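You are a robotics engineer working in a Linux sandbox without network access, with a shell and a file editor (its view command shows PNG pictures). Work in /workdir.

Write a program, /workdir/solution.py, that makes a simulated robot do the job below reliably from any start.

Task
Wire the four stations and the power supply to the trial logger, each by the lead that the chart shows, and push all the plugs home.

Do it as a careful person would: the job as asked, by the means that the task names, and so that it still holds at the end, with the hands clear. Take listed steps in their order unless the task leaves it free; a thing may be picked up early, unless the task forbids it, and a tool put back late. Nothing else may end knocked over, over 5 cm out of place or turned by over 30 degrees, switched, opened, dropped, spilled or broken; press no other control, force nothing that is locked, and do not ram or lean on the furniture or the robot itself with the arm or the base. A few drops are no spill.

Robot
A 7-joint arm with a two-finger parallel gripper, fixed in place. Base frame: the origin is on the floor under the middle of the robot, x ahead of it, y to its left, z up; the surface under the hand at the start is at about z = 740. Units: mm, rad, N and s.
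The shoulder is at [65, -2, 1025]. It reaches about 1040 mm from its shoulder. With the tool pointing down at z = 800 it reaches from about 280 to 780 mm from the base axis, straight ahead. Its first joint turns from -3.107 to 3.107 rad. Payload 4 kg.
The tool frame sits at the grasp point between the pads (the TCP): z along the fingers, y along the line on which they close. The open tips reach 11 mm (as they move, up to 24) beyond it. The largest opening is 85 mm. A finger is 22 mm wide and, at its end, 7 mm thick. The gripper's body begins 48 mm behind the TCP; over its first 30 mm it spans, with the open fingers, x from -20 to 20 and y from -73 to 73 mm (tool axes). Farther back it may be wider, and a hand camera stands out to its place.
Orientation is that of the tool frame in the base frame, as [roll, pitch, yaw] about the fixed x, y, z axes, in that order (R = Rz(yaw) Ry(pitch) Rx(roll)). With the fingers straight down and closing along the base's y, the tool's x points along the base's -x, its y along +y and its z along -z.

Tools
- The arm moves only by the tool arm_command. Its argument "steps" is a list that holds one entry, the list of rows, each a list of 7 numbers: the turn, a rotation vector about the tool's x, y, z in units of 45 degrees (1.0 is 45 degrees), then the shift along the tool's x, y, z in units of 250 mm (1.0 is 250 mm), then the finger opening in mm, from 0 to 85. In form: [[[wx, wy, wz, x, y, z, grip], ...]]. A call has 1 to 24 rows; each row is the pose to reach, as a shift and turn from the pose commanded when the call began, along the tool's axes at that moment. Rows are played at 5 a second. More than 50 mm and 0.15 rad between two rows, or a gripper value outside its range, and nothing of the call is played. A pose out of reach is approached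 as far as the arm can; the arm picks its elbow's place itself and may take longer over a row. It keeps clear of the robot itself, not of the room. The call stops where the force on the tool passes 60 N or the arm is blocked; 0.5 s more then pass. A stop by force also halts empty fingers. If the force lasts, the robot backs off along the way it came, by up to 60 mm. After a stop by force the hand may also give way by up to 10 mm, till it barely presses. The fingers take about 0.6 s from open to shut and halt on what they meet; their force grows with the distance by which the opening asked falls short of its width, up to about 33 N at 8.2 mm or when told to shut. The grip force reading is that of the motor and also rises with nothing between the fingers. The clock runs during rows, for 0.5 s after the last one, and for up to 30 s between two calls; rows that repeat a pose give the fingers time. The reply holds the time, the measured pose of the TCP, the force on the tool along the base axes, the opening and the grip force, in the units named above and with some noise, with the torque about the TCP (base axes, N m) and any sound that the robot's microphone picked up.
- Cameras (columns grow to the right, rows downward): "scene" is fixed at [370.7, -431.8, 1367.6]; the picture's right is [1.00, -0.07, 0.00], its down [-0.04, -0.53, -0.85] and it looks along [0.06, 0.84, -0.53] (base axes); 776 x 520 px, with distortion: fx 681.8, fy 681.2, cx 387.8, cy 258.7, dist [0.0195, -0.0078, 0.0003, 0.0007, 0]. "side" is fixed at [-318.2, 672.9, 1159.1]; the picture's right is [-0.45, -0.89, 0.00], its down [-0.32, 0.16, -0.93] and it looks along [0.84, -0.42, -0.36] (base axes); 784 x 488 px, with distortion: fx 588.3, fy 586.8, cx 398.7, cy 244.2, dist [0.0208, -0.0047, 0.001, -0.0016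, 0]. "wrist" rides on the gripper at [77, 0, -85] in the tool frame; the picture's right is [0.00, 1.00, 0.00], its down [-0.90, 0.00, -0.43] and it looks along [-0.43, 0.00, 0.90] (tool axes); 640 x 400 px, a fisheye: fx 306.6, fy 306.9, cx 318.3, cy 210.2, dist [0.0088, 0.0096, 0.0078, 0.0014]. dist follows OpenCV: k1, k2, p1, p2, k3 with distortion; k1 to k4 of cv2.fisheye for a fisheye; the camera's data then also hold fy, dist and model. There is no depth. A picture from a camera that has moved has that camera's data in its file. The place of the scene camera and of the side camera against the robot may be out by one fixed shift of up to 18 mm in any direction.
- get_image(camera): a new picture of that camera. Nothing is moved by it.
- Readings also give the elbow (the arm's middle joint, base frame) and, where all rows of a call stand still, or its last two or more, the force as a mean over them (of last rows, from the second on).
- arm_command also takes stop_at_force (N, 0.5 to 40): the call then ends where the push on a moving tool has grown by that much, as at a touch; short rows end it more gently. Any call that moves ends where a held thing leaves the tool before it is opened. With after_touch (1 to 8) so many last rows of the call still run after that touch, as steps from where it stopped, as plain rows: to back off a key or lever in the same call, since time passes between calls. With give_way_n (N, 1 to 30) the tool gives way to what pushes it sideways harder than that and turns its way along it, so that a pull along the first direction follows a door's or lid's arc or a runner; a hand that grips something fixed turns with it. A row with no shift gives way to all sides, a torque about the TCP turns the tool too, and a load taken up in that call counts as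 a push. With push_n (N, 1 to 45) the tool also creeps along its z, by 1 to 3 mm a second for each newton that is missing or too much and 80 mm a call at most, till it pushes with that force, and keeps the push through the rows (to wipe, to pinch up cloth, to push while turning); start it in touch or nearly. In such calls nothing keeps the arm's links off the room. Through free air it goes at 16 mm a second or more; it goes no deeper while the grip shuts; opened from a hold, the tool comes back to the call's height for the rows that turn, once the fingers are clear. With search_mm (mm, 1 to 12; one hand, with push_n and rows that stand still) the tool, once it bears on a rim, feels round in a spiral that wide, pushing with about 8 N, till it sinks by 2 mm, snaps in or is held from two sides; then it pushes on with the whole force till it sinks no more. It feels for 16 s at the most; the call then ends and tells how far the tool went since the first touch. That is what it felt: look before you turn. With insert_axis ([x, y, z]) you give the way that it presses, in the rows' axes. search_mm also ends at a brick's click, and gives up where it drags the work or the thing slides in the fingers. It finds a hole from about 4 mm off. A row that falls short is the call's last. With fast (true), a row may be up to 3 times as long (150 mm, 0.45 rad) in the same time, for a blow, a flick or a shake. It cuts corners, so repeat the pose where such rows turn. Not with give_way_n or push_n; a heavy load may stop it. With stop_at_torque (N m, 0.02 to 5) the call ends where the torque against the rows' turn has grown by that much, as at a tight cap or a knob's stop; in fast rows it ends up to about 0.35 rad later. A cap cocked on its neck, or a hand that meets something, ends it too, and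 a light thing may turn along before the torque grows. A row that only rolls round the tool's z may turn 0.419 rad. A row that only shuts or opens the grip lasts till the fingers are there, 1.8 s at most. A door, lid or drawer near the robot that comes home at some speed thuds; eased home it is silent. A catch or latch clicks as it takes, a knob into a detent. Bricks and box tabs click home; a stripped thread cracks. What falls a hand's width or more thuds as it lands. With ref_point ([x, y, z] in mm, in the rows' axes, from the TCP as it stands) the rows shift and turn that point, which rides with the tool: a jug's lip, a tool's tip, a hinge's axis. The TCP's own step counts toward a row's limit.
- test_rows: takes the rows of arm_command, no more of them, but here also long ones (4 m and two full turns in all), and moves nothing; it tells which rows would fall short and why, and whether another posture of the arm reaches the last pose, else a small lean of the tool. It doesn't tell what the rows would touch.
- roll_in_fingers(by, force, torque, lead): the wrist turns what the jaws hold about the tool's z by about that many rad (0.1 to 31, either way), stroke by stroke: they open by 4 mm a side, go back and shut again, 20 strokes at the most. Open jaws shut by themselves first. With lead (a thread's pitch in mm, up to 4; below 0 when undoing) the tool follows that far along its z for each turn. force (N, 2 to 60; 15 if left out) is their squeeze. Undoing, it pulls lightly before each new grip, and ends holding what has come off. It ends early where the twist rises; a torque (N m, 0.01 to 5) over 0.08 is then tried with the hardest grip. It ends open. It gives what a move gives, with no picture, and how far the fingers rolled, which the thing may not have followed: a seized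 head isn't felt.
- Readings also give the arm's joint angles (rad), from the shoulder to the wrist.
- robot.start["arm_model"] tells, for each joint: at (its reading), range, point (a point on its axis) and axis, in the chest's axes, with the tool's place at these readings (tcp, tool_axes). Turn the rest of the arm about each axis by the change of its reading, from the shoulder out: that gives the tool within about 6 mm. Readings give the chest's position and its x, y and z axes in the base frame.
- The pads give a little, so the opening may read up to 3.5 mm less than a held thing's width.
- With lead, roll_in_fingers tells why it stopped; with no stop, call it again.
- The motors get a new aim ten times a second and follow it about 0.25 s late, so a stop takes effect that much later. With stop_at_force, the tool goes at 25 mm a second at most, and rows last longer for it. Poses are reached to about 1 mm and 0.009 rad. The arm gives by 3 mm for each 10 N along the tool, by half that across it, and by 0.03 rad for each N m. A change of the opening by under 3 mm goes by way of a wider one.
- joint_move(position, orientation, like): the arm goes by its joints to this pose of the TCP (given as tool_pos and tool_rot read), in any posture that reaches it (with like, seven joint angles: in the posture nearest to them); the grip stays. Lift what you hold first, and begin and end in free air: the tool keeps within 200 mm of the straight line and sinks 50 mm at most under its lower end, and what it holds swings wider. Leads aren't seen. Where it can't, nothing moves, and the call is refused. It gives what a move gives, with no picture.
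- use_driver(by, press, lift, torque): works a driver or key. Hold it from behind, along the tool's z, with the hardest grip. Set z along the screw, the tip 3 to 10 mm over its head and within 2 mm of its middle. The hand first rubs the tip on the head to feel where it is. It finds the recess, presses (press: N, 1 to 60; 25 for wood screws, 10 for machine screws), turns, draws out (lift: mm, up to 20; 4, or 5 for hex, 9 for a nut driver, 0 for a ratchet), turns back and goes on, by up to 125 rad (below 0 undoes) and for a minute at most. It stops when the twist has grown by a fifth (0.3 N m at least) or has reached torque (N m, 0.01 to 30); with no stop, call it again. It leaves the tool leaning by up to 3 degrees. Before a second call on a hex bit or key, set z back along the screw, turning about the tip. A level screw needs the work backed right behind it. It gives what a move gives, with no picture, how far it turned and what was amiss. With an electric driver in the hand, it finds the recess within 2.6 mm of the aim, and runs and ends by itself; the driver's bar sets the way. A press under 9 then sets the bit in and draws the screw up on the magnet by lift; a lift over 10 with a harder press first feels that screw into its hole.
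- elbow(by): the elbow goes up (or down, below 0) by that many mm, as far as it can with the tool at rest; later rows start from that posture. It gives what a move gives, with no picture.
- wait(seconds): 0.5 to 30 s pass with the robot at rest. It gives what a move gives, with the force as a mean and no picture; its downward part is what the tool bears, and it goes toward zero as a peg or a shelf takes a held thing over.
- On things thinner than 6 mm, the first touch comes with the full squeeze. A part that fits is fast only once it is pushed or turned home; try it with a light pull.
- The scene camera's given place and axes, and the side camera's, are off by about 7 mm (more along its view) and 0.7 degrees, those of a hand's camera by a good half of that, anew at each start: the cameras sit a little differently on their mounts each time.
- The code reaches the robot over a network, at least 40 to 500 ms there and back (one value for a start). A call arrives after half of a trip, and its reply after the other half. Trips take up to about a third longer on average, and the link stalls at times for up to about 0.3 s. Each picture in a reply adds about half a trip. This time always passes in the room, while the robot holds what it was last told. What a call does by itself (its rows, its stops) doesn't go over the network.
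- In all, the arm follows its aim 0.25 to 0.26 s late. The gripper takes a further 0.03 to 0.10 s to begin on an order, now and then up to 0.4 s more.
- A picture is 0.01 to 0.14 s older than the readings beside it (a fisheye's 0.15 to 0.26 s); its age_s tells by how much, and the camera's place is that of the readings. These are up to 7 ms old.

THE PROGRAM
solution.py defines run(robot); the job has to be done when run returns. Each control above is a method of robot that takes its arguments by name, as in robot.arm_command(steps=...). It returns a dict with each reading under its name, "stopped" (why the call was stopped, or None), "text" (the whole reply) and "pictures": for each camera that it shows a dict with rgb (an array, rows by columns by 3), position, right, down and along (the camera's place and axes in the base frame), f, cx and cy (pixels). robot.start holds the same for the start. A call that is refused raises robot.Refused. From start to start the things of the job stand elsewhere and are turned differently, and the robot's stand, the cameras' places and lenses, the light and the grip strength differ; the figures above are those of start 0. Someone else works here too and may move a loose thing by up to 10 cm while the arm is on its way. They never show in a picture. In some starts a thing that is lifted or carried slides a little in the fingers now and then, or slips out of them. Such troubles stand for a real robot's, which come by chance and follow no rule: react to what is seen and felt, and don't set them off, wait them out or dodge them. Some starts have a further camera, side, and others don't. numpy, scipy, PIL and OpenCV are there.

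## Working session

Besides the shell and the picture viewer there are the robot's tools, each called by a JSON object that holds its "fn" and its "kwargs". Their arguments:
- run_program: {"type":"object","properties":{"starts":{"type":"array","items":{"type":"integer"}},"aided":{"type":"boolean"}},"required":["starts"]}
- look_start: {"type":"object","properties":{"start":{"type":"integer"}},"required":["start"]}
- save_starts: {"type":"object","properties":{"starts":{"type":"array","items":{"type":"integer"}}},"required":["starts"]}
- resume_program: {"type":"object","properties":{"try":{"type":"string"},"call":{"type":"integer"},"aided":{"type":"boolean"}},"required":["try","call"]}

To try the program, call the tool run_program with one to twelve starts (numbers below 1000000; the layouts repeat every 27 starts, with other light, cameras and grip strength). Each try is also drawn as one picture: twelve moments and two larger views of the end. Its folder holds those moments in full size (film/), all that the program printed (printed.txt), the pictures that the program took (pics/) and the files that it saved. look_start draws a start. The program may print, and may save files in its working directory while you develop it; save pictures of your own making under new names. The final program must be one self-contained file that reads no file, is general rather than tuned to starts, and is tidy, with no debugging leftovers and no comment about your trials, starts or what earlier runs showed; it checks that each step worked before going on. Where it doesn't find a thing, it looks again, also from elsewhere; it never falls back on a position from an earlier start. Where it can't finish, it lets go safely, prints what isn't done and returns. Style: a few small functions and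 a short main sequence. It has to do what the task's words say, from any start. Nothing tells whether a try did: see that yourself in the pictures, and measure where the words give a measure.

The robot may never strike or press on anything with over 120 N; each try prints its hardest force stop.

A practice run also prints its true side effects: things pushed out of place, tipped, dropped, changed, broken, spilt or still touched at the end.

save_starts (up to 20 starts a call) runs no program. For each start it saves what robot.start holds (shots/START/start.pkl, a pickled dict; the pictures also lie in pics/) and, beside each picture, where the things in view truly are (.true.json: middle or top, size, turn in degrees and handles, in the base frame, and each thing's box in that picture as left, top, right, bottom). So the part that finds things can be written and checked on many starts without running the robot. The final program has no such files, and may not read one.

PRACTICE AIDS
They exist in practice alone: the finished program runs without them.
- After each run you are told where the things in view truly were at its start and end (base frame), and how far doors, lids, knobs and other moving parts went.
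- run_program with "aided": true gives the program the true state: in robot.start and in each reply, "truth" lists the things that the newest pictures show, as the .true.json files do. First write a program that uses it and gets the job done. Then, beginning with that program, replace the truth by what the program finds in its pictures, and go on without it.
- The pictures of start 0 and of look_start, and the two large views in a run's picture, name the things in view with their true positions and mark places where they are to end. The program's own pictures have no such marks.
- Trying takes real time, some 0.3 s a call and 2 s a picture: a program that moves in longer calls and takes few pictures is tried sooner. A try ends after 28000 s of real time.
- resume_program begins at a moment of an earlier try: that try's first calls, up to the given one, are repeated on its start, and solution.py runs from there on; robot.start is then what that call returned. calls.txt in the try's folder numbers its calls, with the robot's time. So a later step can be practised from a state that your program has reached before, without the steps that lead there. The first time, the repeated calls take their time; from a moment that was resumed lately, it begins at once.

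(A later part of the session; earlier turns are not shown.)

View /workdir/runs/024_start387/film.png

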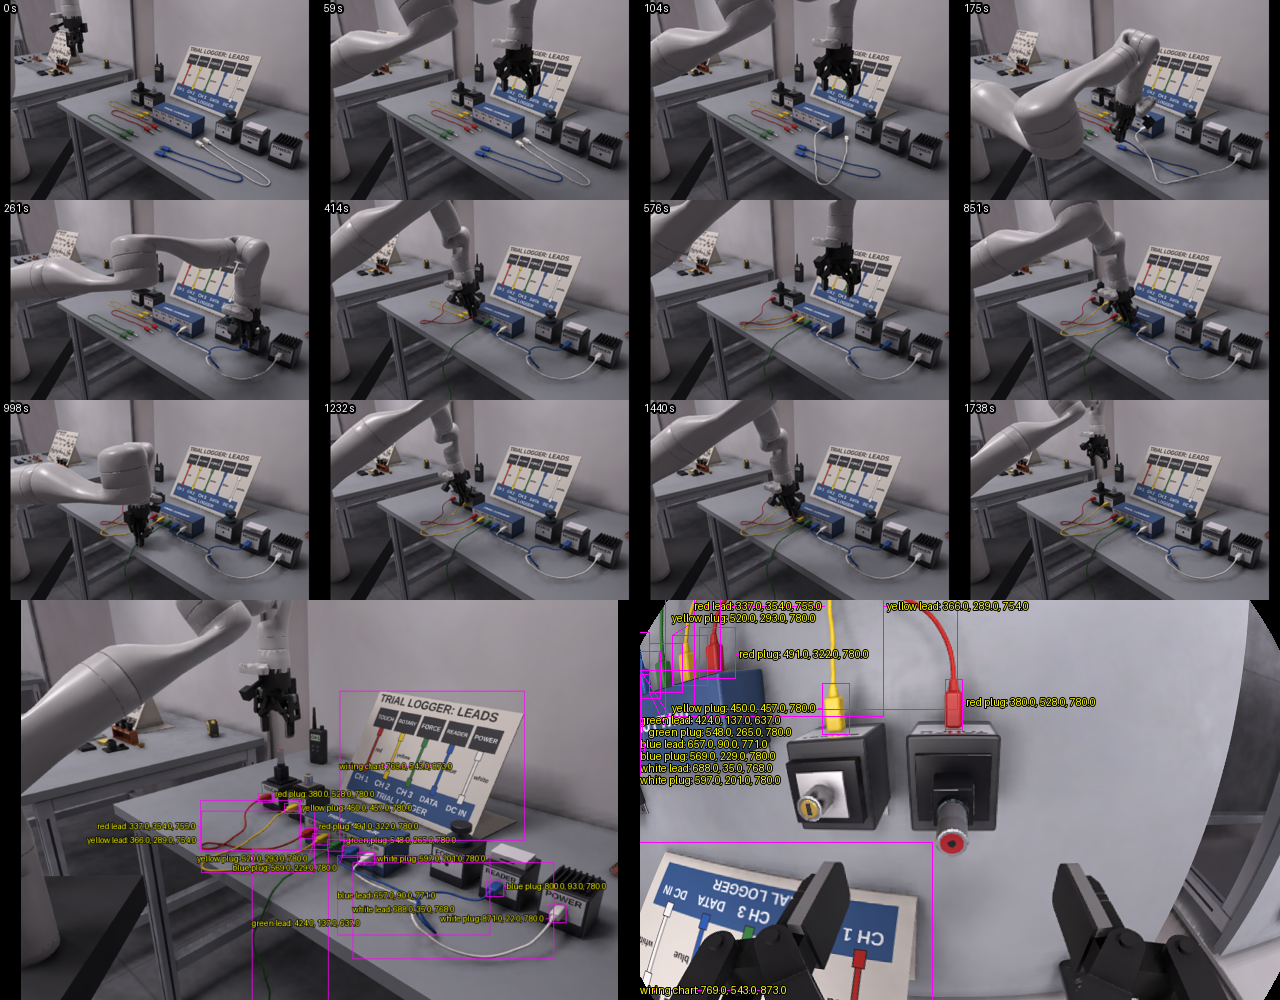

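View /workdir/runs/024_start425/film.png

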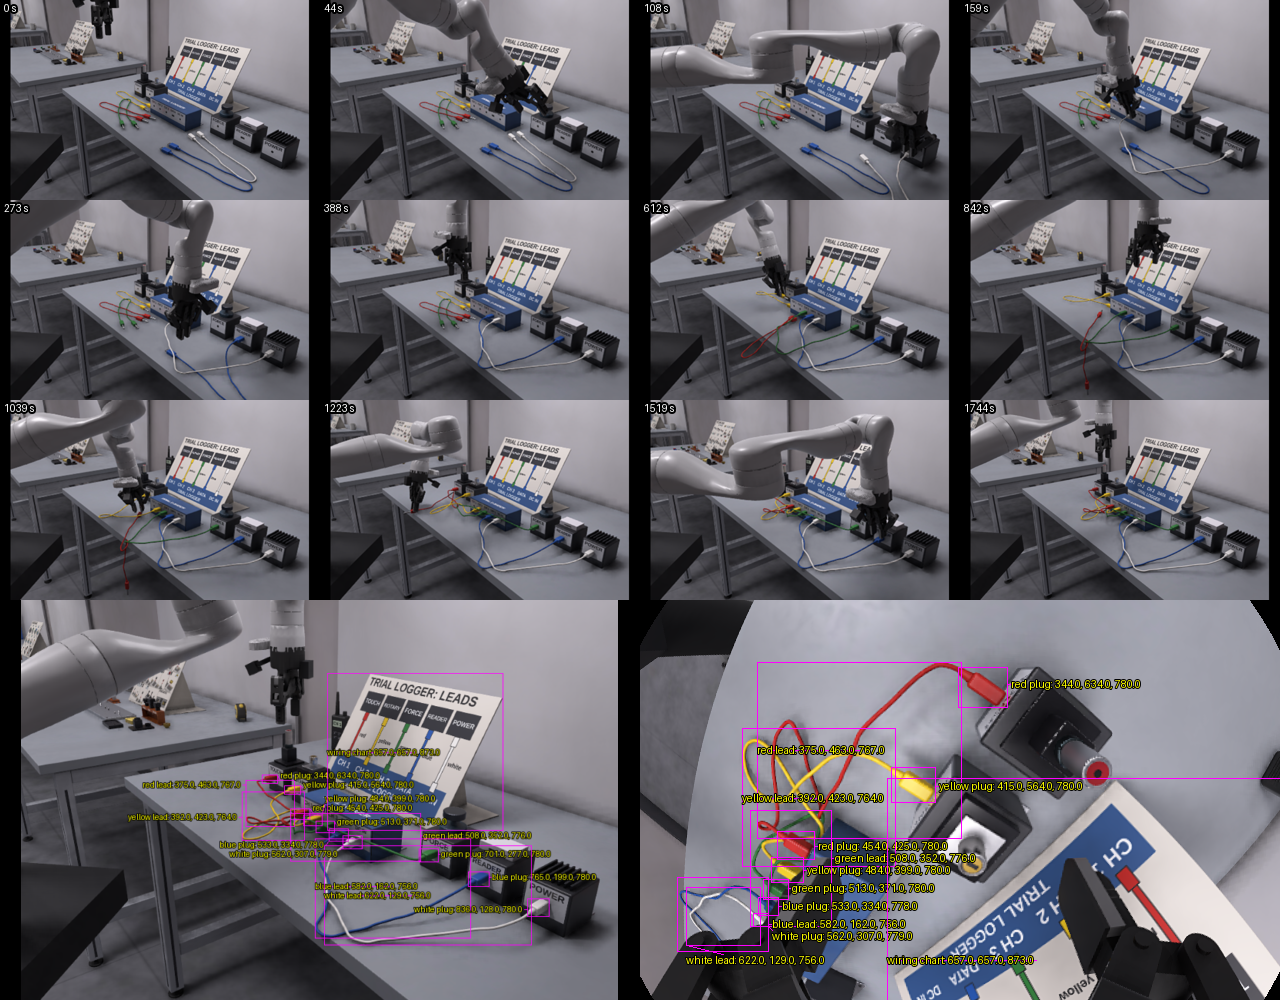

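```bash
cd /workdir && ls && wc -l src/*.py && cat src/a_base.py src/b_survey.py
```

```text
__pycache__
ba0.pkl
ba0.py
ba1.py
dbg.py
dev.py
ed.py
final_021.py
geo.py
hdr.py
kin.py
lg.pkl
lg.py
mk.sh
mont.py
o1.py
o2.py
pics
pk.py
res.py
runs
shots
sm.py
solution.py
src
src_v1
src_v2
src_v3
st.py
start0
t1.py
t10.py
t11.py
t12.py
t13.py
t14.py
t15.py
t16.py
t17.py
t2.py
t3.py
t4.py
t5.py
t6.py
t7.py
t8.py
t9.py
t_logger.py
view
x1.py
x2.py
x3.py
x4.py
x5.py
x6.py
xlib.py
  281 src/a_base.py
  138 src/b_survey.py
  125 src/c_vision.py
  298 src/d_bench.py
  295 src/e_work.py
 1137 total
"""Wire the four stations and the power supply to the trial logger.

The hand camera finds the logger, is calibrated on its sockets and then finds the stations.
Each plug is located in two pictures, picked up, carried to its socket and felt home.
At the end all plugs are pressed once more and looked at.
Lengths are in mm and angles in degrees. Once the logger is found, places are in the bench
frame: x along the logger's face to the right, y into that face, z up from the table.
"""
import contextlib
import functools
import itertools
import time
from collections import namedtuple

import cv2
import numpy as np
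from scipy.interpolate import interp1d
from scipy.ndimage import map_coordinates
from scipy.optimize import least_squares, minimize
from scipy.spatial.transform import Rotation

Kind = namedtuple("Kind", "width height pin round")
Plug = namedtuple("Plug", "colour pos heading score")
Socket = namedtuple("Socket", "name colour pos")
# offset: the plug in the tool frame; turn: 180 if the hand faces the other way; limp: on the cable;
# draw: how far the plug must be drawn back to come out from under wired leads
Grip = namedtuple("Grip", "pos angles width offset cost turn limp draw", defaults=(0, 0, False, 0))

JACK, USB, BARREL = Kind(14, 14, 30, True), Kind(17, 12, 9, False), Kind(14, 14, 10, True)
# The chart's columns from left to right: lead, its plugs, station, logger socket.
CHART = [("red", JACK, "TOUCH", "CH 1"), ("yellow", JACK, "ROTARY", "CH 2"),
         ("green", JACK, "FORCE", "CH 3"), ("blue", USB, "READER", "DATA"),
         ("white", BARREL, "POWER", "DC IN")]
KINDS = {colour: kind for colour, kind, _, _ in CHART}
HUES = {"red": 0, "yellow": 50, "green": 128, "blue": 219}
ORDER = ["white", "blue", "green", "red", "yellow"]     # keeps wired cables off the loose plugs
BODY, CABLE = 30, 4                 # a plug body's length and a cable's thickness
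TAIL = 25                           # the cable begins this far behind a plug's middle
LEAD, SLACK = 600, 430              # a lead's length, and the span that leaves it slack
PUSH = 20                           # N, twice what a socket's detent needs
TUG = 5                             # N, too little to pull a plug out of its socket
SOCKET_Z, SOCKET_PITCH = 40, 40
LOGGER, FLANGE = (215, 78, 69), (176, 98, 2)    # width, depth, height of the logger and its foot
STATION = [(34, 0, 70), (28, 8, 112), (12, 24, 152)]    # tiers: half width, set back, height
CHART_FOOT = 220                    # the chart leans back from about here
MAP_CORNER, MAP_SIZE = np.array([-580, -260]), (1160, 600)

TIP = 23.8                          # the nearly shut fingers end this far beyond the TCP
# A finger and its links along the tool's z: z, thickness, half width.
FINGER = np.array([(-85, 52, 14), (-72, 52, 14), (-50, 44, 14), (-32, 37, 14), (-20, 28, 14),
                   (-8, 16, 13), (14, 14, 12), (18, 12, 12), (19.5, 7, 11), (TIP, 7, 11)])
HAND_BLOCKS = [((-20, -20, -30), (20, 20, -15)), ((-20, -30, -100), (20, 30, -45)),
               ((30, -13, -119), (99, 13, -84)), ((-53, -15, -122), (-32, 15, -85)),
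               ((-40, -40, -125), (40, 40, -100)), ((-48, -48, -165), (80, 48, -140))]
CAMERA = np.array([77, 0, -85])     # the hand camera in the tool frame
PLAY = 7                            # how much wider than a thing the fingers open for it
GRIP_COSTS = [1 / 40, 1 / 30, 1 / 15, 1 / 10]   # of tilt, roll, lift and side step
UPPER_ARM, FOREARM, HAND = 421, 314, 310
REACH = 724                         # shoulder to wrist, with the elbow still a little bent
OVER_CABLES = 105                   # TCP height at which the fingers pass over every cable
HUB = np.array([0, -100, 270])      # free air in front of the logger
HIDDEN = 0.5                        # the score of a plug known only by its cable
SURE = 0.55                         # a plug that matches better than this is seen whole
ROUNDS = 60                         # the most plugs that are taken up before giving in
INWARD = 90                         # heading of a plug that points into a socket
X, Y, Z = np.eye(3)


class Trouble(Exception):
    """A step did not work."""


# ---------------------------------------------------------------- geometry

def wrap(angle):
    return (angle + 180) % 360 - 180


def turned(heading, pitch=0, roll=0):
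    """Axes of a thing whose x points along the heading, raised by pitch."""
    return Rotation.from_euler("ZXY", [heading, -roll, -pitch], degrees=True).as_matrix()


def way(heading):
    angle = np.radians(heading)
    return np.stack([np.cos(angle), np.sin(angle), 0 * angle], -1)


def hand_axes(angles):
    """Tool axes for (heading, tilt, roll): the camera trails, the fingers lean forward by tilt."""
    return turned(*angles) * [-1, 1, -1]


def corners(low, high):
    return np.array(list(itertools.product(*zip(low, high))), float)


def grid(low, high, spacing):
    """Points that fill a box, at most spacing apart."""
    lines = [np.linspace(a, b, int(np.ceil((b - a) / spacing)) + 1) for a, b in zip(low, high)]
    return np.array(list(itertools.product(*lines)))


# ---------------------------------------------------------------- camera

class Shot:
    """A picture of the hand camera, placed in the working frame."""

    def __init__(self, data, origin, frame):
        self.data, self.rgb = data, data["rgb"]
        self.given_pos = (np.asarray(data["position"]) - origin) @ frame
        self.given_axes = np.array([data["right"], data["down"], data["along"]]) @ frame
        self.remount(np.zeros(6))

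    def remount(self, mount):
        """Correct the camera's given place by a shift and a turn in its own axes."""
        self.pos = self.given_pos + mount[:3] @ self.given_axes
        self.axes = Rotation.from_rotvec(mount[3:], degrees=True).as_matrix().T @ self.given_axes
        return self

    def project(self, points):
        x, y, z = np.moveaxis((points - self.pos) @ self.axes.T, -1, 0)
        r, d = np.hypot(x, y) + 1e-9, self.data
        theta = np.arctan2(r, z)
        scale = theta * np.polyval([*d["dist"][::-1], 1], theta ** 2) / r
        return np.stack([d["f"] * x * scale + d["cx"], d["fy"] * y * scale + d["cy"]], -1)

    def flatten(self, corner, across, down, size):
        """The picture as it falls on a plane, and the picture's pixel behind each of its own."""
        col, row = np.meshgrid(np.arange(size[0]), np.arange(size[1]))
        pixels = self.project(corner + col[..., None] * across + row[..., None] * down)
        pixels = pixels.astype(np.float32)
        return cv2.remap(self.rgb.astype(np.float32), pixels, None, cv2.INTER_LINEAR), pixels

    def cast(self, points, z):
        """Where points appear on the level plane at height z."""
        rays = points - self.pos
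        return self.pos + rays * ((z - self.pos[2]) / np.minimum(rays[..., 2:], -1))


# ---------------------------------------------------------------- arm

class Arm:
    """Motion and readings in the working frame. The elbow is kept out to the right."""

    def __init__(self, robot):
        self.robot, self.reading = robot, robot.start
        self.origin, self.frame = 740 * Z, np.eye(3)
        self.base_shoulder = np.add(robot.start["chest position"], robot.start["arm_model"]["point"][1])
        self.mount, self.grip, self.heard = np.zeros(6), 85.0, ""

    def reframe(self, origin, heading):
        """Move the working frame to origin, with its y along heading."""
        self.origin = self.origin + self.frame @ origin
        self.frame = self.frame @ turned(heading - INWARD)

    @property
    def base(self):
        return -self.origin @ self.frame

    @property
    def pos(self):
        return (np.array(self.reading["tool_pos"]) - self.origin) @ self.frame

    @property
    def axes(self):
        return self.frame.T @ Rotation.from_euler("xyz", self.reading["tool_rot"]).as_matrix()

    @property
    def angles(self):
        heading, roll, tilt = Rotation.from_matrix(self.axes * [-1, 1, -1]).as_euler("ZXY", degrees=True)
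        return np.array([heading, -tilt, -roll])

    @property
    def force(self):
        return np.array(self.reading["ft_force"]) @ self.frame

    @property
    def gap(self):
        return self.reading["finger_gap"]

    @property
    def flipped(self):
        return self.reading["joint angles"][5] < 0

    def span(self, pos, angles):
        """From the shoulder to the wrist at this tool pose, along the base's axes."""
        return self.origin + self.frame @ (pos - HAND * hand_axes(angles)[:, 2]) - self.base_shoulder

    def posture(self, pos, angles, flipped):
        """Joint angles, roughly, for this tool pose with the elbow level."""
        axes, span = self.frame @ hand_axes(angles), self.span(pos, angles)
        span *= min(1, REACH / np.linalg.norm(span))
        length = np.linalg.norm(span)
        along = (length ** 2 + UPPER_ARM ** 2 - FOREARM ** 2) / (2 * length)
        right = np.cross(span, Z) / np.hypot(*span[:2])
        upper = span * along / length + right * np.sqrt(UPPER_ARM ** 2 - along ** 2)
        fore = (span - upper) / FOREARM
        x, y, z = fore @ axes
        side = -1 if flipped else 1
        return np.array([np.arctan2(upper[1], upper[0]), 1.5, -1.6, np.arccos(fore @ upper / UPPER_ARM),
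                         1.6 * side, np.arccos(z) * side, np.arctan2(y * side, x * side)])

    def sweeps(self, pos, angles):
        """Whether the straight way to this pose stays within reach."""
        turn = self.unwound(pos, angles) - self.angles
        spans = [self.span(self.pos + share * (pos - self.pos), self.angles + share * turn)
                 for share in np.linspace(0, 1, 12)]
        return np.linalg.norm(spans, axis=1).max() < REACH + 3

    def reaches(self, pos, angles, flipped):
        """Whether the arm gets to this pose, and to above it."""
        above = np.r_[pos[:2], max(pos[2], OVER_CABLES + 20)]
        if not 300 < np.linalg.norm(self.span(above, angles)) < REACH:
            return False
        joints = self.posture(pos, angles, flipped)
        return abs(joints[5]) < 2.0 and abs(joints[6]) < 2.9

    def twists(self, start, end, flipped):
        """Whether the last joint has to go the long way round from one pose to the other."""
        needed = np.degrees(self.posture(*end, flipped)[6] - self.posture(*start, flipped)[6])
        return abs(needed - wrap(end[1][0] - start[1][0])) > 180

    def repose(self, pos, angles, flipped):
        """Go by the joints to about this pose in free air, with the wrist the given way round."""
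        for attempt in range(12):
            place = pos + attempt % 4 * 12 * Z
            aim = np.add(angles, ((0, 12, -12)[attempt % 3], 0, 0))
            with contextlib.suppress(self.robot.Refused):
                self.reading = self.robot.joint_move(
                    position=(self.origin + self.frame @ place).tolist(),
                    orientation=Rotation.from_matrix(self.frame @ hand_axes(aim)).as_euler("xyz").tolist(),
                    like=self.posture(place, aim, flipped).tolist())
                return
            if attempt % 4 == 3:    # set out from somewhere else
                self.move((self.pos + pos) / 2 + 20 * Z)
        raise Trouble("the arm found no way to turn its wrist over")

    def play(self, poses, **options):
        """One call through these (place, axes); True unless it was stopped."""
        pos, axes = self.pos, self.axes
        rows = [[*Rotation.from_matrix(axes.T @ a).as_rotvec(degrees=True) / 45,
                 *(p - pos) @ axes / 250, self.grip] for p, a in poses]
        self.reading = self.robot.arm_command(steps=[np.array(rows).tolist()], **options)
        self.heard += str(self.reading.get("heard", ""))
        return not self.reading["stopped"]

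    def unwound(self, pos, angles):
        """The angles, with the heading reached by the turn that the last joint has room for."""
        turn = wrap(angles[0] - self.angles[0])
        needed = np.degrees(self.posture(pos, angles, self.flipped)[6] - self.reading["joint angles"][6])
        turn += 360 * round((needed - turn) / 360)
        return np.array([self.angles[0] + turn, *angles[1:]])

    def move(self, pos, angles=None, step=40, **options):
        """Go in a straight line, step mm a row at most; True if it got there."""
        pos0, angles0 = self.pos, self.angles
        turn = np.zeros(3) if angles is None else self.unwound(pos, angles) - angles0
        count = int(max(np.linalg.norm(pos - pos0) / step, np.linalg.norm(turn) / 7.5)) + 1
        for shares in np.array_split(np.arange(1, count + 1) / count, count // 22 + 1):
            poses = [(pos0 + s * (pos - pos0), hand_axes(angles0 + s * turn)) for s in shares]
            if not self.play(poses, **options) or np.linalg.norm(self.pos - poses[-1][0]) > 14:
                return False
        return True

    def settle(self, pos, angles):
        """Take out what a longer move has left of its error."""
        for _ in range(2):
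            if np.linalg.norm(self.pos - pos) > 0.8 or np.abs(wrap(self.angles - angles)).max() > 0.4:
                self.move(pos, angles)

    def set_grip(self, opening):
        self.grip = float(opening)
        self.play([(self.pos, self.axes)] * 3)

    def shoot(self):
        time.sleep(0.7)     # the picture is older than the readings, so the arm must have settled
        picture = self.robot.get_image(camera="wrist")["pictures"]["wrist"]
        return Shot(picture, self.origin, self.frame).remount(self.mount)


# ---------------------------------------------------------------- logger, stations and sockets

def spot_logger(shot, base):
    """(score, middle of the front's foot, inward heading) of the best logger-sized blue patch."""
    corner, step = np.r_[shot.pos[:2] - 600, LOGGER[2]], 4
    flat, _ = shot.flatten(corner, step * X, step * Y, (300, 300))
    blueness = np.log((flat[..., 2] + 4) / (flat[..., 0] + 4))
    blue = np.float32(blueness - np.median(blueness[flat.max(2) > 0]) > 0.35)
    offsets = np.dstack(np.meshgrid(*[np.arange(-36, 37) * step] * 2))
    found = []
    for heading in range(-90, 90, 3):
        depth, width = np.moveaxis(np.abs(offsets @ turned(heading)[:2, :2]), -1, 0)
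        beyond = np.maximum(depth - LOGGER[1] / 2, width - LOGGER[0] / 2)
        top, rim = beyond < 0, (beyond >= 0) & (beyond < 18)
        _, score, _, at = cv2.minMaxLoc(cv2.filter2D(blue, -1, top / top.sum() - rim / rim.sum()))
        middle = np.r_[corner[:2] + step * np.array(at), 0]
        heading += 180 * (turned(heading)[:, 0] @ (middle - base) < 0)
        found.append((score, middle - turned(heading)[:, 0] * LOGGER[1] / 2, heading))
    return max(found, key=lambda f: f[0])


def find_logger(arm):
    """Put the working frame roughly at the logger, looking round for it if need be."""
    found = [spot_logger(Shot(arm.robot.start["pictures"]["wrist"], arm.origin, arm.frame), arm.base)]
    for azimuth in (35, 10, 60, -15):
        if max(f[0] for f in found) > 0.72:
            break
        arm.repose(turned(azimuth) @ [440, 0, 330], (azimuth, 10, 0), True)
        found.append(spot_logger(arm.shoot(), arm.base))
    score, origin, heading = max(found, key=lambda f: f[0])
    if score < 0.55:
        raise Trouble("the logger was not found")
    arm.reframe(origin, heading)
    arm.repose(HUB, (INWARD, 25, 0), True)
    score, origin, heading = spot_logger(arm.shoot(), arm.base)
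    if score > 0.65:
        arm.reframe(origin, heading)


def find_holes(shot, left, right, depth):
    """Socket openings on the upright plane y = depth as (place, is a slot), from left to right."""
    corner, step = np.array([left, depth, SOCKET_Z + 30]), 0.5
    flat, _ = shot.flatten(corner, step * X, -step * Z, (int((right - left) / step), 120))
    grey = cv2.GaussianBlur(flat.mean(2), (0, 0), 1)
    ring = cv2.ellipse(np.zeros((31, 47), np.uint8), (23, 15), (22, 14), 0, 0, 360, 1)
    panel, hole = cv2.erode(grey, ring), cv2.dilate(grey, np.ones((5, 5)))
    contrast = (panel - hole) / (panel + 20)
    holes = []
    while contrast.max() > 0.15:
        row, col = np.unravel_index(contrast.argmax(), contrast.shape)
        contrast[:, max(col - 40, 0):col + 40] = 0
        dark = np.uint8(grey < (panel[row, col] + hole[row, col]) / 2)
        _, labels, stats, centres = cv2.connectedComponentsWithStats(dark)
        (width, height, area), centre = stats[labels[row, col], 2:] * step, centres[labels[row, col]]
        if 4.5 < width < 18 and 4 < height < 11 and area * step > 0.6 * width * height:
            holes.append((corner + step * (centre[0] * X - centre[1] * Z), width > 11))
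    return sorted(holes, key=lambda h: h[0][0])


def face(arm, place, angles, distance):
    """Take a picture with the fingers pointing at a place from this far off."""
    if not arm.move(place - hand_axes(angles) @ [10, 0, distance], angles):
        raise Trouble("the hand was stopped on its way")
    return arm.shoot()


def number_holes(holes):
    """{column of the chart: place} for the holes that stand in one row with the logger's slot."""
    first = [kind for _, kind, _, _ in CHART].index(USB)
    rows = [{}]
    for anchor in (place for place, slot in holes if slot):
        rows.append({})
        for place, slot in holes:
            steps = (place - anchor) / SOCKET_PITCH
            column = first + round(steps[0])
            if 0 <= column < len(CHART) and slot == (column == first) \
                    and abs(steps[0] - round(steps[0])) < 0.2 and abs(steps[2]) < 0.15:
                rows[-1][column] = place
    return max(rows, key=len)


def calibrate(arm):
    """Fit the camera's mount and the logger's place to its sockets, seen from many sides."""
    row = np.outer(np.arange(-2, 3) * SOCKET_PITCH, X)
    seen = []
    views = [(0, 38, 0), (32, 22, 0), (10, 18, -25), (0, 3, 0), (-10, 18, 25), (-32, 22, 0),
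             (20, 32, 12), (-20, 32, -12), (18, 10, 10), (-18, 10, -10)]
    for turn, tilt, roll in views:
        shot = face(arm, SOCKET_Z * Z, (INWARD + turn, tilt, roll), 95)
        holes = number_holes(find_holes(shot, -125, 125, 0))
        if len(holes) >= 3:
            seen.append((shot, list(holes), shot.project(np.array(list(holes.values())))))
        if len(seen) == 6:
            break
    if len(seen) < 4:
        raise Trouble("the logger's sockets were not found")

    def misses(guess):
        sockets = row @ turned(guess[9]).T + guess[6:9] + SOCKET_Z * Z
        errors = [shot.remount(guess[:6]).project(sockets[columns]) - pixels
                  for shot, columns, pixels in seen]
        return np.r_[np.ravel(np.vstack(errors)), guess[:6] * [.03, .03, .02, .4, .4, .4]]

    fit = least_squares(misses, np.zeros(10), loss="soft_l1", f_scale=0.4)
    if np.median(np.abs(fit.fun)) > 0.8:
        raise Trouble("the views of the logger's sockets do not agree")
    arm.mount = fit.x[:6]
    arm.reframe(fit.x[6:9], INWARD + fit.x[9])
    return list(row + SOCKET_Z * Z)


def find_edge(arm):
    """How far in front of the logger the table ends: where the brightness steps down most."""
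    arm.move(np.array([0, -110, 220]), (INWARD, 0, 0))
    flat, _ = arm.shoot().flatten(np.array([-200, -250, 0]), X, Y, (400, 130))
    profile = np.median(flat.mean(2), axis=1)
    return int(np.argmax(np.abs(profile[4:] - profile[:-4]))) + 2 - 250


def find_stations(arm):
    """The stations' sockets from left to right, looked for on both sides of the logger."""
    slots = [not kind.round for _, kind, _, _ in CHART]
    found = []
    for across in (300, -255, 380, 220, -190, -320):
        place = np.array([across, LOGGER[1] * 0.8, SOCKET_Z])
        arm.move(np.r_[arm.pos[0], -60, 160])
        shot = face(arm, place, (INWARD, 35, 15 * (across > 0)), 115)
        for hole, slot in find_holes(shot, across - 140, across + 140, place[1]):
            socket = shot.cast(hole, SOCKET_Z)
            new = all(abs(socket[0] - other[0]) > 25 for other, _ in found)
            if new and abs(socket[0]) > LOGGER[0] / 2 + 25 and abs(hole[2] - SOCKET_Z) < 15:
                found.append((socket, slot))
        found.sort(key=lambda f: f[0][0])
        if [slot for _, slot in found] == slots:
            return [socket for socket, _ in found]
    raise Trouble("the stations' sockets were not found")
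```

```bash
cd /workdir && cat src/c_vision.py src/d_bench.py
```

```text
# ---------------------------------------------------------------- leads

class View:
    """A picture flattened onto the level plane at height z and sorted into the leads' colours."""

    def __init__(self, shot, bench, z):
        self.shot, self.z = shot, z
        rgb, pixels = shot.flatten(np.r_[MAP_CORNER, z], X, Y, MAP_SIZE)
        across, down = np.moveaxis(np.abs(pixels - [320, 200]), -1, 0)
        fingers = (pixels[..., 1] > 250) & (np.abs(across - 170) < 95)
        hidden = np.uint8((across > 305) | (down > 197) | fingers)
        seated = [np.add(s.pos, [(-10, -44, -9), (10, 0, 9)]) for s in bench.filled if z < SOCKET_Z]
        for (left, front, bottom), high in bench.boxes + seated:
            outline = shot.cast(corners((left, front, max(bottom, z)), high), z)[:, :2] - MAP_CORNER
            cv2.fillConvexPoly(hidden, cv2.convexHull(np.int32(outline.clip(-9999, 9999))), 1)
        self.seen = cv2.dilate(hidden, np.ones((5, 5))) == 0
        self.spots = np.moveaxis(np.indices(hidden.shape)[::-1], 0, -1) + MAP_CORNER
        self.near = self.seen & (np.linalg.norm(self.spots - shot.pos[:2], axis=2) < 1.2 * shot.pos[2])
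        edge = shot.cast(np.array([0, bench.edge + 4, 0]), z)[1]
        on_table = self.seen & (self.spots[..., 1] > edge) & (self.spots[..., 1] < CHART_FOOT)
        rgb /= np.median(rgb[on_table & (np.linalg.norm(pixels - [320, 100], axis=2) < 170)], axis=0)
        hue, saturation, value = cv2.split(cv2.cvtColor(rgb, cv2.COLOR_RGB2HSV))
        grey, plain = rgb.mean(2), self.seen & (saturation < 0.2)
        level = np.ones_like(grey)      # the table's own brightness, place by place
        for low, high, size in ((0.55, 1.8, 71), (0.8, 1.12, 41), (0.85, 1.08, 31)):
            table = np.float32(on_table & plain & (grey > low * level) & (grey < high * level))
            total, share = (cv2.blur(image, (size, size)) for image in (grey * table, table))
            level = (total + 0.02 * level) / (share + 0.02)
        self.masks = {"white": np.clip((grey / level - 1.06) / 0.1, 0, 1) * plain}
        for colour, own_hue in HUES.items():
            vivid = saturation * (self.seen & (value > 0.25 * level) & (np.abs(wrap(hue - own_hue)) < 24))
            peak = cv2.dilate(cv2.blur(vivid, (5, 5)), np.ones((13, 13))).clip(0.42, 0.75)
            self.masks[colour] = np.clip((vivid / peak - 0.48) / 0.22, 0, 1)

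    def match(self, colour, x, y, heading):
        """How well a plug at this place covers its colour, and no more than that: 1 at best."""
        kind, axes = KINDS[colour], way(np.array([heading, heading + 90]))[:, :2]
        points, weights = outline_weights(kind)
        slant = np.abs(axes @ ([x, y] - self.shot.pos[:2])) / self.shot.pos[2]
        stretch = 1 + 0.7 * slant * kind.height / [BODY, kind.width]    # its sides show too
        return read(self.masks[colour], points * stretch @ axes + [x, y]) @ weights

    def fit(self, colour, pos):
        """The best-matching plug near a place."""
        starts = [np.r_[pos[:2] + shift * way(heading)[:2], heading]
                  for heading in range(0, 360, 15) for shift in (-7, 0, 7)]
        start = max(starts, key=lambda s: self.match(colour, *s))
        fits = [minimize(lambda s: -self.match(colour, *s), s, method="Nelder-Mead", options={
            "initial_simplex": s + np.vstack([np.zeros(3), np.diag([3, 3, 8])]), "xatol": 0.1})
                for s in (start, start + [0, 0, 180])]
        best = min(fits, key=lambda f: f.fun)
        pos, heading = np.r_[best.x[:2], self.z], wrap(best.x[2])
        runs_on = read(self.masks[colour], pos + np.outer(np.arange(29, 45), way(heading))).mean()
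        return Plug(colour, self.shot.cast(pos, KINDS[colour].height / 2), heading, -best.fun - 0.3 * runs_on)

    def plugs(self, colour):
        """Everything of this colour that looks like a plug."""
        blobs, found = cv2.GaussianBlur(self.masks[colour], (0, 0), 4) * self.near, []
        on_chart = self.spots[..., 1] > CHART_FOOT - 55 * (colour in ("white", "blue"))
        blobs[on_chart] = 0
        for _ in range(25):
            _, strength, _, at = cv2.minMaxLoc(blobs)
            if strength < 0.58:
                break
            cv2.circle(blobs, at, 14, 0, -1)
            found.append(self.fit(colour, MAP_CORNER + at))
        return [plug for plug in found if plug.score > 0.42]

    def standing_out(self, socket):
        """How far the socket's plug is from home, by its rear end; infinite if none is seen."""
        patch = socket.pos + grid((-12, -70, 0), (12, -12, 0), 0.5)
        seen = np.pad(read(self.masks[socket.colour], patch).reshape(49, -1), ((20, 20), (0, 0)))
        widths = cv2.morphologyEx(seen, cv2.MORPH_CLOSE, np.ones((15, 1))).sum(0) / 2
        wide = np.convolve(widths > (KINDS[socket.colour].width + 9) / 2, np.ones(17), "valid") == 17
        slant = (socket.pos - BODY * Y - self.shot.pos) / (self.z - self.shot.pos[2])
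        return 70 - np.argmax(wide) / 2 - BODY - 3 * abs(slant[1]) if wide.any() else np.inf


def read(image, points, order=1):
    """The values of a map of the table at these places."""
    col, row = np.moveaxis(points[..., :2] - MAP_CORNER, -1, 0)
    return map_coordinates(image, [row, col], order=order, mode="nearest")


@functools.cache
def outline_weights(kind):
    """Points in and round a plug seen from above, and what its colour counts at each."""
    points = grid((-35.5, -11.5), (19.5, 11.5), 1)
    along, across = points[:, 0], np.abs(points[:, 1])
    beyond = np.maximum(np.abs(along) - BODY / 2, across - kind.width / 2)
    tail = (along < -BODY / 2) & (across < np.interp(along, [-26, -24, -15], [2, 3, 4.5]))
    inside = (beyond < 0) | tail
    around = ~inside & (beyond < 4.5)
    ends = around & (across < kind.width / 2)
    ahead = ends & (along > 0) & ((across > 3) | (kind is JACK))
    zones = [(1, inside), (-0.55, around & ~ends), (-0.3, ahead), (-0.3, ends & (along < 0))]
    weights = sum(weight * zone / zone.sum() for weight, zone in zones)
    return points[weights != 0], weights[weights != 0]


def trace(mask, plug):
    """Points 6 mm apart along the cable that leaves a plug."""
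    heading, turns = plug.heading + 180, np.arange(-30, 31, 5)
    path = [np.r_[plug.pos[:2], CABLE / 2] + TAIL * way(heading)]
    while len(path) < 36:
        rays = way(heading + turns)[:, None] * np.arange(3, 22, 2)[:, None]
        support = read(mask, path[-1] + rays).mean(1) - 0.003 * np.abs(turns)
        if support.max() < 0.2:
            break
        heading += np.average(turns, weights=np.maximum(support - 0.8 * support.max(), 0))
        path.append(path[-1] + 6 * way(heading))
        across = path[-1] + np.outer(np.arange(-3, 4), way(heading + 90))
        path[-1] = np.average(across, axis=0, weights=read(mask, across) + 0.1)


def distinct(plugs):
    """The best match of each group that lies on one spot, the best first."""
    kept = []
    for plug in sorted(plugs, key=lambda p: -p.score):
        if all(np.linalg.norm(plug.pos - other.pos) > 13 for other in kept):
            kept.append(plug)
    return kept


# ---------------------------------------------------------------- what is known of the bench

class Bench:
    """The sockets, what sits in them, the loose plugs, and the height of all that on the table."""

    def __init__(self, logger_places, station_places, edge):
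        self.edge = edge
        self.sockets = [Socket(name, colour, tuple(place))
                        for (colour, _, *names), *places in zip(CHART, station_places, logger_places)
                        for name, place in zip(names, places)]
        self.boxes = [[(-width / 2, 0, 0), (width / 2, depth, top)] for width, depth, top in (LOGGER, FLANGE)]
        for x, y, _ in station_places:
            for half, front, top in STATION:
                self.boxes.append([(x - half, y + front, 0), (x + half, y + 76, top)])
        self.boxes += [[(-330, CHART_FOOT + 0.4 * z, 0), (330, 450, z + 20)] for z in range(0, 260, 20)]
        self.filled = {}        # for each wired socket, the grip and wrist with which its plug went home
        self.loose, self.tried, self.gripped = [], [], []
        self.cables = {colour: np.zeros(MAP_SIZE[::-1], np.float32) for colour in KINDS}
        self.map_heights()

    def free(self, colour=None):
        return [s for s in self.sockets if s not in self.filled and colour in (None, s.colour)]

    def tries(self, plug, within=20):
        """How often a plug of this lead has been tried here since one was last wired."""
        return sum(p.colour == plug.colour and np.linalg.norm(p.pos - plug.pos) < within
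                   for p in self.tried)

    def note_cables(self, view, afresh=False):
        for colour, mask in view.masks.items():
            self.cables[colour] = np.where(view.near, mask, 0 if afresh else self.cables[colour])

    def map_heights(self, without=None):
        """Draw anew the maps of what is solid and of the cables, leaving out one loose plug."""
        masks = {colour: np.float32(mask > 0.7) for colour, mask in self.cables.items()}
        self.heights = np.zeros(MAP_SIZE[::-1], np.float32)
        for plug in self.loose:
            kind, place = KINDS[plug.colour], (plug.pos, plug.heading)
            if plug is without or plug.score > SURE:
                stamp(masks[plug.colour], *place, -26, 19, kind.width / 2 + 3, 0)
                stamp(masks["white"], *place, 15, 19 + kind.pin, kind.width / 2, 0)
            if plug is not without:
                stamp(self.heights, *place, -24, BODY / 2 + kind.pin, 2, 10)
                stamp(self.heights, *place, -15, 15, kind.width / 2 - 2, kind.height)
        for socket in self.filled:
            stamp(self.heights, socket.pos, INWARD, -55, 0, 10, SOCKET_Z + 9)
        for (left, front, _), (right, back, top) in sorted(self.boxes, key=lambda box: box[1][2]):
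            stamp(self.heights, (left + right) / 2 * X, INWARD, front - 2, back + 2,
                  (right - left) / 2 + 2, top + 3)
        self.clutter = cv2.GaussianBlur(np.max(list(masks.values()), axis=0), (0, 0), 1.5)

    def clear(self, points):
        return bool((points[..., 2] > read(self.heights, points, order=0)).all())

    def fits(self, pos, angles, opening):
        """Whether the hand has room at this pose."""
        return self.clear(pos + hand_points(opening) @ hand_axes(angles).T)

    def crossed(self, colour, pos, heading, half_width):
        """Whether another lead than this one runs between fingers that stand at pos."""
        patch = pos + grid((-11, -half_width, 0), (11, half_width, 0), 1) @ turned(heading).T
        return any(np.mean(read(mask, patch) > 0.7) > 0.06
                   for other, mask in self.cables.items() if other != colour)

    def candidates(self, colour, seen):
        """The best of these plugs first; a lead's last plug is sought by its cable if none is any good."""
        seen = [plug for plug in seen if plug.colour == colour]
        lost = len(self.free(colour)) == 1 and all(plug.score < HIDDEN for plug in seen)
        return distinct(seen + (self.hidden(colour) if lost else []))

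    def hidden(self, colour):
        """The plug that must lie there if its cable runs in under a seated plug and doesn't come out."""
        mask, poses = cv2.dilate(self.cables[colour], np.ones((3, 3))), []
        for socket in self.filled:
            if socket.colour == colour:
                stamp(mask, socket.pos, INWARD, -110, 0, 25, 0)
            else:
                x, y, _ = socket.pos
                poses += itertools.product(x + np.r_[-21:22:3], y - np.r_[8:42:3], range(0, 360, 15))
        poses, lengths = np.reshape(poses, (-1, 3)), np.arange(-70, 80, 2.5)
        zones = [(1, lengths > TAIL), (0.15, np.abs(lengths) <= BODY / 2), (-0.6, lengths < -TAIL)]
        scores = read(mask, poses[:, None] - lengths[:, None] * way(poses[:, 2:]))
        scores = scores @ sum(weight * zone / zone.sum() for weight, zone in zones)
        if scores.max(initial=0) < 0.65:
            return []
        x, y, heading = poses[scores.argmax()]
        return [Plug(colour, np.array([x, y, KINDS[colour].height / 2]), wrap(heading), HIDDEN)]

    def overlaid(self, plug):
        """How far behind a plug's middle wired leads and their plugs lie across it or its cable."""
        kind, cable = KINDS[plug.colour], trace(self.cables[plug.colour], plug)
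        known = np.r_[-50, TAIL + 6 * np.arange(len(cable))]
        lengths = np.arange(-BODY / 2 - kind.pin, known[-1], 1.5)
        spine = interp1d(known, np.vstack([plug.pos + 50 * way(plug.heading), cable]), axis=0)(lengths)
        beside_pin = np.outer(lengths < -BODY / 2, way(plug.heading + 90)) * (kind.width / 2 + 1)
        cover = [read(self.cables[colour], spine + side * beside_pin)
                 for colour in {s.colour for s in self.filled} - {plug.colour} for side in (1, -1)]
        cover += [(np.abs(spine - s.pos + BODY * Y)[:, :2] < (13, BODY)).all(1) for s in self.filled]
        return lengths[np.max([0 * lengths, *cover], axis=0) > 0.7]

    def snag(self, pos, angles, opening):
        """The risk that the fingers come down on a cable, which may lie flat or hang in the air."""
        points = pos + hand_points(opening) @ hand_axes(angles).T
        weights = np.interp(points[:, 2], [3.5, 5, 40, 50], [1, 0.35, 0.15, 0])
        return (weights * read(self.clutter, points) ** 2).max()


def stamp(image, pos, heading, start, end, half_width, value):
    """Fill a strip that runs along a heading through pos, in a map of the table."""
    outline = corners((start, -half_width), (end, half_width))[[0, 1, 3, 2]]
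    outline = outline @ turned(heading)[:2, :2].T + pos[:2] - MAP_CORNER
    cv2.fillConvexPoly(image, np.int32(outline.round()), float(value))


@functools.cache
def hand_points(opening):
    """Points all over the hand, in the tool frame."""
    parts = [grid(low, high, 11) for low, high in HAND_BLOCKS]
    for z in np.r_[TIP, 21, 18.5:-86:-5]:
        thickness, half = (np.interp(z, FINGER[:, 0], FINGER[:, i]) for i in (1, 2))
        finger = grid((-half, opening / 2, z), (half, opening / 2 + thickness, z), 4 if z > 5 else 12)
        parts += [finger, finger * [1, -1, 1]]
    return np.vstack(parts)


# ---------------------------------------------------------------- planning

def wrists(arm):
    return arm.flipped, not arm.flipped


def grips(bench, point, heading, width, tilts, rolls=(0,), lifts=(0,)):
    """The grips with room for the hand on a thing that lies at point; the first choices cost least."""
    opening = width + PLAY
    tips = corners((-11, -opening / 2 - 7, TIP), (11, opening / 2 + 7, TIP))
    for tilt, roll in itertools.product(tilts, rolls):
        angles = np.array([heading, tilt, roll], float)
        axes = hand_axes(angles)
        for lift, side in itertools.product(lifts, (0, 2, -2)):
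            depth = TIP + (0.8 + lift - point[2] - (tips @ axes[2]).min()) / axes[2, 2]
            pos = point + axes @ [0, side, depth - TIP]
            if depth > -1.3 and bench.fits(pos, angles, opening):
                cost = np.abs([tilt - tilts[0], roll, lift, side]) @ GRIP_COSTS
                cost += 4 * bench.snag(pos, angles, opening)
                cost += 1.5 * sum(np.linalg.norm(pos - earlier) < 4.5 for earlier in bench.gripped)
                yield Grip(pos, angles, width, (point - pos) @ axes, cost)


def from_under(grip, plug, length, overlaid):
    """A grip this far behind the plug's middle, allowing for the wired leads that lie across."""
    ahead, caught = overlaid[overlaid < length], any((overlaid > length - 14) & (overlaid < length + 40))
    draw = ahead.max() + BODY / 2 + KINDS[plug.colour].pin + 8 if len(ahead) else 0
    return grip._replace(draw=draw, cost=grip.cost + draw / 200 + 2.5 * caught)


def body_grips(bench, plug, turn=0):
    """The grips on a plug's body where no other lead lies over it, the best first."""
    kind, overlaid, found = KINDS[plug.colour], bench.overlaid(plug), []
    tilts, rolls = (15, 8, 22, 29, 2), (0, 7, -7, 13, -13) + (19, -19) * kind.round
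    for length in (2, 8, 13) if plug.score > SURE else ():
        point = plug.pos - length * way(plug.heading)
        if not bench.crossed(plug.colour, point, plug.heading, 3):
            for grip in grips(bench, point, plug.heading + turn, kind.width, tilts, rolls, (0, CABLE)):
                grip = grip._replace(offset=(plug.pos - grip.pos) @ hand_axes(grip.angles), turn=turn,
                                     cost=grip.cost + (length - 2) / 16)
                found.append(from_under(grip, plug, length, overlaid))
    return sorted(found, key=lambda grip: grip.cost)


def cable_grips(bench, plug):
    """The grips on the cable behind a plug, which counts as lying straight ahead of them."""
    cable, overlaid = trace(bench.cables[plug.colour], plug), bench.overlaid(plug)
    for k in range(2, len(cable) - 1):
        (x, y, _), length = cable[k - 1] - cable[k + 1], TAIL + 6 * k
        heading = np.degrees(np.arctan2(y, x))
        straight = np.r_[cable[k][:2], plug.pos[2]] + length * way(heading)
        cost = abs(length - 43) / 60 + 2.5 * bench.crossed(plug.colour, cable[k], heading, 8)
        for turn, width in itertools.product((0, 180), (CABLE + 5, CABLE)):
            for grip in grips(bench, cable[k], heading + turn, width, (2, 10)):
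                grip = grip._replace(offset=(straight - grip.pos) @ hand_axes(grip.angles), turn=turn,
                                     cost=grip.cost + cost + 0.5 * (width == CABLE), limp=True)
                yield from_under(grip, plug, length, overlaid)


def pin_grips(bench, plug):
    """The grips on a plug's pin, if that is a long one."""
    pin, overlaid = plug.pos + (BODY + 3) * way(plug.heading), bench.overlaid(plug)
    for turn in (0, 180) if KINDS[plug.colour] is JACK and plug.score > SURE else ():
        for grip in grips(bench, pin, plug.heading + turn, 10, (8, 2, 15), (0, 7, -7, 13, -13)):
            offset = (plug.pos - grip.pos) @ hand_axes(grip.angles)
            grip = grip._replace(offset=offset, turn=turn, cost=grip.cost + 1)
            yield from_under(grip, plug, -BODY, overlaid)


def moving_grips(arm, bench, plug):
    """(grip, wrist) by which a plug can be moved elsewhere, the best first."""
    found = [*cable_grips(bench, plug), *pin_grips(bench, plug),
             *body_grips(bench, plug), *body_grips(bench, plug, 180)]
    return ((grip, flipped) for grip in sorted(found, key=lambda g: g.cost) for flipped in wrists(arm)
            if grip.pos[1] > bench.edge + 5 and arm.reaches(grip.pos, grip.angles, flipped))


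def seat(socket, grip, angles):
    """Where the TCP is when the plug in this grip is home in the socket."""
    return socket.pos - (BODY / 2 + 0.8) * Y - hand_axes(angles) @ grip.offset


def seat_angles(arm, bench, grip, socket, flipped):
    """The hand's angles for pushing the plug in this grip home; None if none will do."""
    for roll in (0, 10, 18, 25, 32, -10, -18) if KINDS[socket.colour].round else (0,):
        angles = (INWARD, grip.angles[1], roll)
        pos = seat(socket, grip, angles)
        if arm.reaches(pos, angles, flipped) and bench.fits(pos, angles, grip.width + PLAY):
            return None if arm.twists(grip[:2], (pos, angles), flipped) else angles
    return None


def plan_transfer(arm, bench, found, socket):
    """(grip, wrist, angles at the socket) for the first of these grips that will do; or None."""
    for grip, flipped in itertools.product(found, wrists(arm)):
        if arm.reaches(grip.pos, grip.angles, flipped):
            if angles := seat_angles(arm, bench, grip, socket, flipped):
                return grip, flipped, angles
    return None


def crowding(bench, plug, socket):
    """How much wiring this plug to this socket would get in the way of the other loose plugs."""
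    others = [p for p in bench.loose if p is not plug]
    cost = 3 * sum(abs(p.pos[0] - socket.pos[0]) < 45 and -85 < p.pos[1] - socket.pos[1] < 0 for p in others)
    for twin in (p for p in others if p.colour == plug.colour):
        on_the_left = (plug.pos - twin.pos) @ way(plug.heading + 90) > 0
        cost += 0.4 * (on_the_left != (socket == min(bench.free(plug.colour), key=lambda s: s.pos[0])))
        if twin.pos[1] < min(plug.pos[1], bench.edge + 70) and np.linalg.norm(socket.pos - plug.pos) > 250:
            cost += 6       # the long haul would sweep the other end off the table
    for wired in (s for s in bench.filled if s.colour == plug.colour):
        ends = np.array([wired.pos, socket.pos]) - 85 * Y
        sag = np.sqrt(max((LEAD / 2 - 75) ** 2 - np.sum((ends[0] - ends[1]) ** 2) / 4, 0))
        cable = np.linspace(ends, ends.mean(0) - sag * Y, 30).reshape(-1, 3)
        cost += 4 * sum(np.linalg.norm((cable - p.pos)[:, :2], axis=1).min() < 35 for p in others)
    return cost


def choose(arm, bench):
    """The loose plug and the socket to deal with next."""
    options = []
    for plug in bench.loose:
        bench.map_heights(without=plug)
        found, free = body_grips(bench, plug), bench.free(plug.colour)
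        doubt = 20 * max(0.58 - plug.score, 0) + bench.tries(plug) + bench.tries(plug, np.inf)
        for socket in free:
            plan = plan_transfer(arm, bench, [grip for grip in found if grip.cost < 2], socket)
            if plan:
                cost = plan[0].cost
            else:
                cost = 1.2 + min(next((g.cost for g, _ in moving_grips(arm, bench, plug)), 6), 6) / 2
            cost += crowding(bench, plug, socket) + doubt
            cost += 2 * ORDER.index(plug.colour) + 3 * len(free) - 0.2 * (socket.pos[1] > 0)
            options.append((cost, plug, socket))
    return min(options, key=lambda option: option[0])[1:]


def awkwardness(arm, bench, colour, pos, heading):
    """How badly a plug would lie here for being wired; infinite if it could not be."""
    angles = (heading, 15, 0)
    hand = pos - (TIP - 3) * hand_axes(angles)[:, 2]
    slack = all(np.linalg.norm(s.pos - pos) < SLACK for s in bench.filled if s.colour == colour)
    if not (slack and any(arm.reaches(hand, angles, flipped) for flipped in wrists(arm))
            and bench.fits(hand + CABLE * Z, angles, KINDS[colour].width + PLAY + 10)):
        return np.inf
    near = pos + grid((-30, -30, 0), (24, 30, 0), 3) @ turned(heading).T
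    round_about = pos + grid((-60, -60, 0), (70, 60, 0), 5) @ turned(heading).T
    covered = np.maximum(read(bench.clutter, near), read(bench.heights, near, order=0) > 0)
    return (1000 * covered.mean() + 3 * max(bench.edge + 100 - pos[1], 0)
            + 60 * np.minimum(read(bench.heights, round_about, order=0), 20).mean())


def plan_put_down(arm, bench, plug, grip, flipped):
    """The hand's pose for laying the held plug down on a free spot nearby; None if there is none."""
    heading = grip.angles[0] + grip.turn
    spots = grid((-380, bench.edge + 55, plug.pos[2]), (380, 10, plug.pos[2]), 20)
    options = sorted((np.linalg.norm(spot - plug.pos) + 1.5 * abs(turn)
                      + abs(wrap(heading + turn - INWARD)) / 2, turn, tuple(spot))
                     for turn in range(-90, 91, 30) for spot in spots)
    best = (np.inf, None)
    for cost, turn, spot in options:
        if cost > best[0]:
            break
        angles = (grip.angles[0] + turn, grip.angles[1], 0)
        pos = spot - hand_axes(angles) @ (grip.offset * [1, 0, 1])
        if pos[1] > bench.edge + 15 and np.linalg.norm(spot - plug.pos) > 30 \
                and arm.reaches(pos, angles, flipped) and not arm.twists(grip[:2], (pos, angles), flipped) \
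                and bench.fits(pos + CABLE * Z, angles, grip.width + PLAY):
            cost += awkwardness(arm, bench, plug.colour, np.array(spot), heading + turn)
            best = min(best, (cost, (pos, angles)), key=lambda option: option[0])
    return best[1]
```

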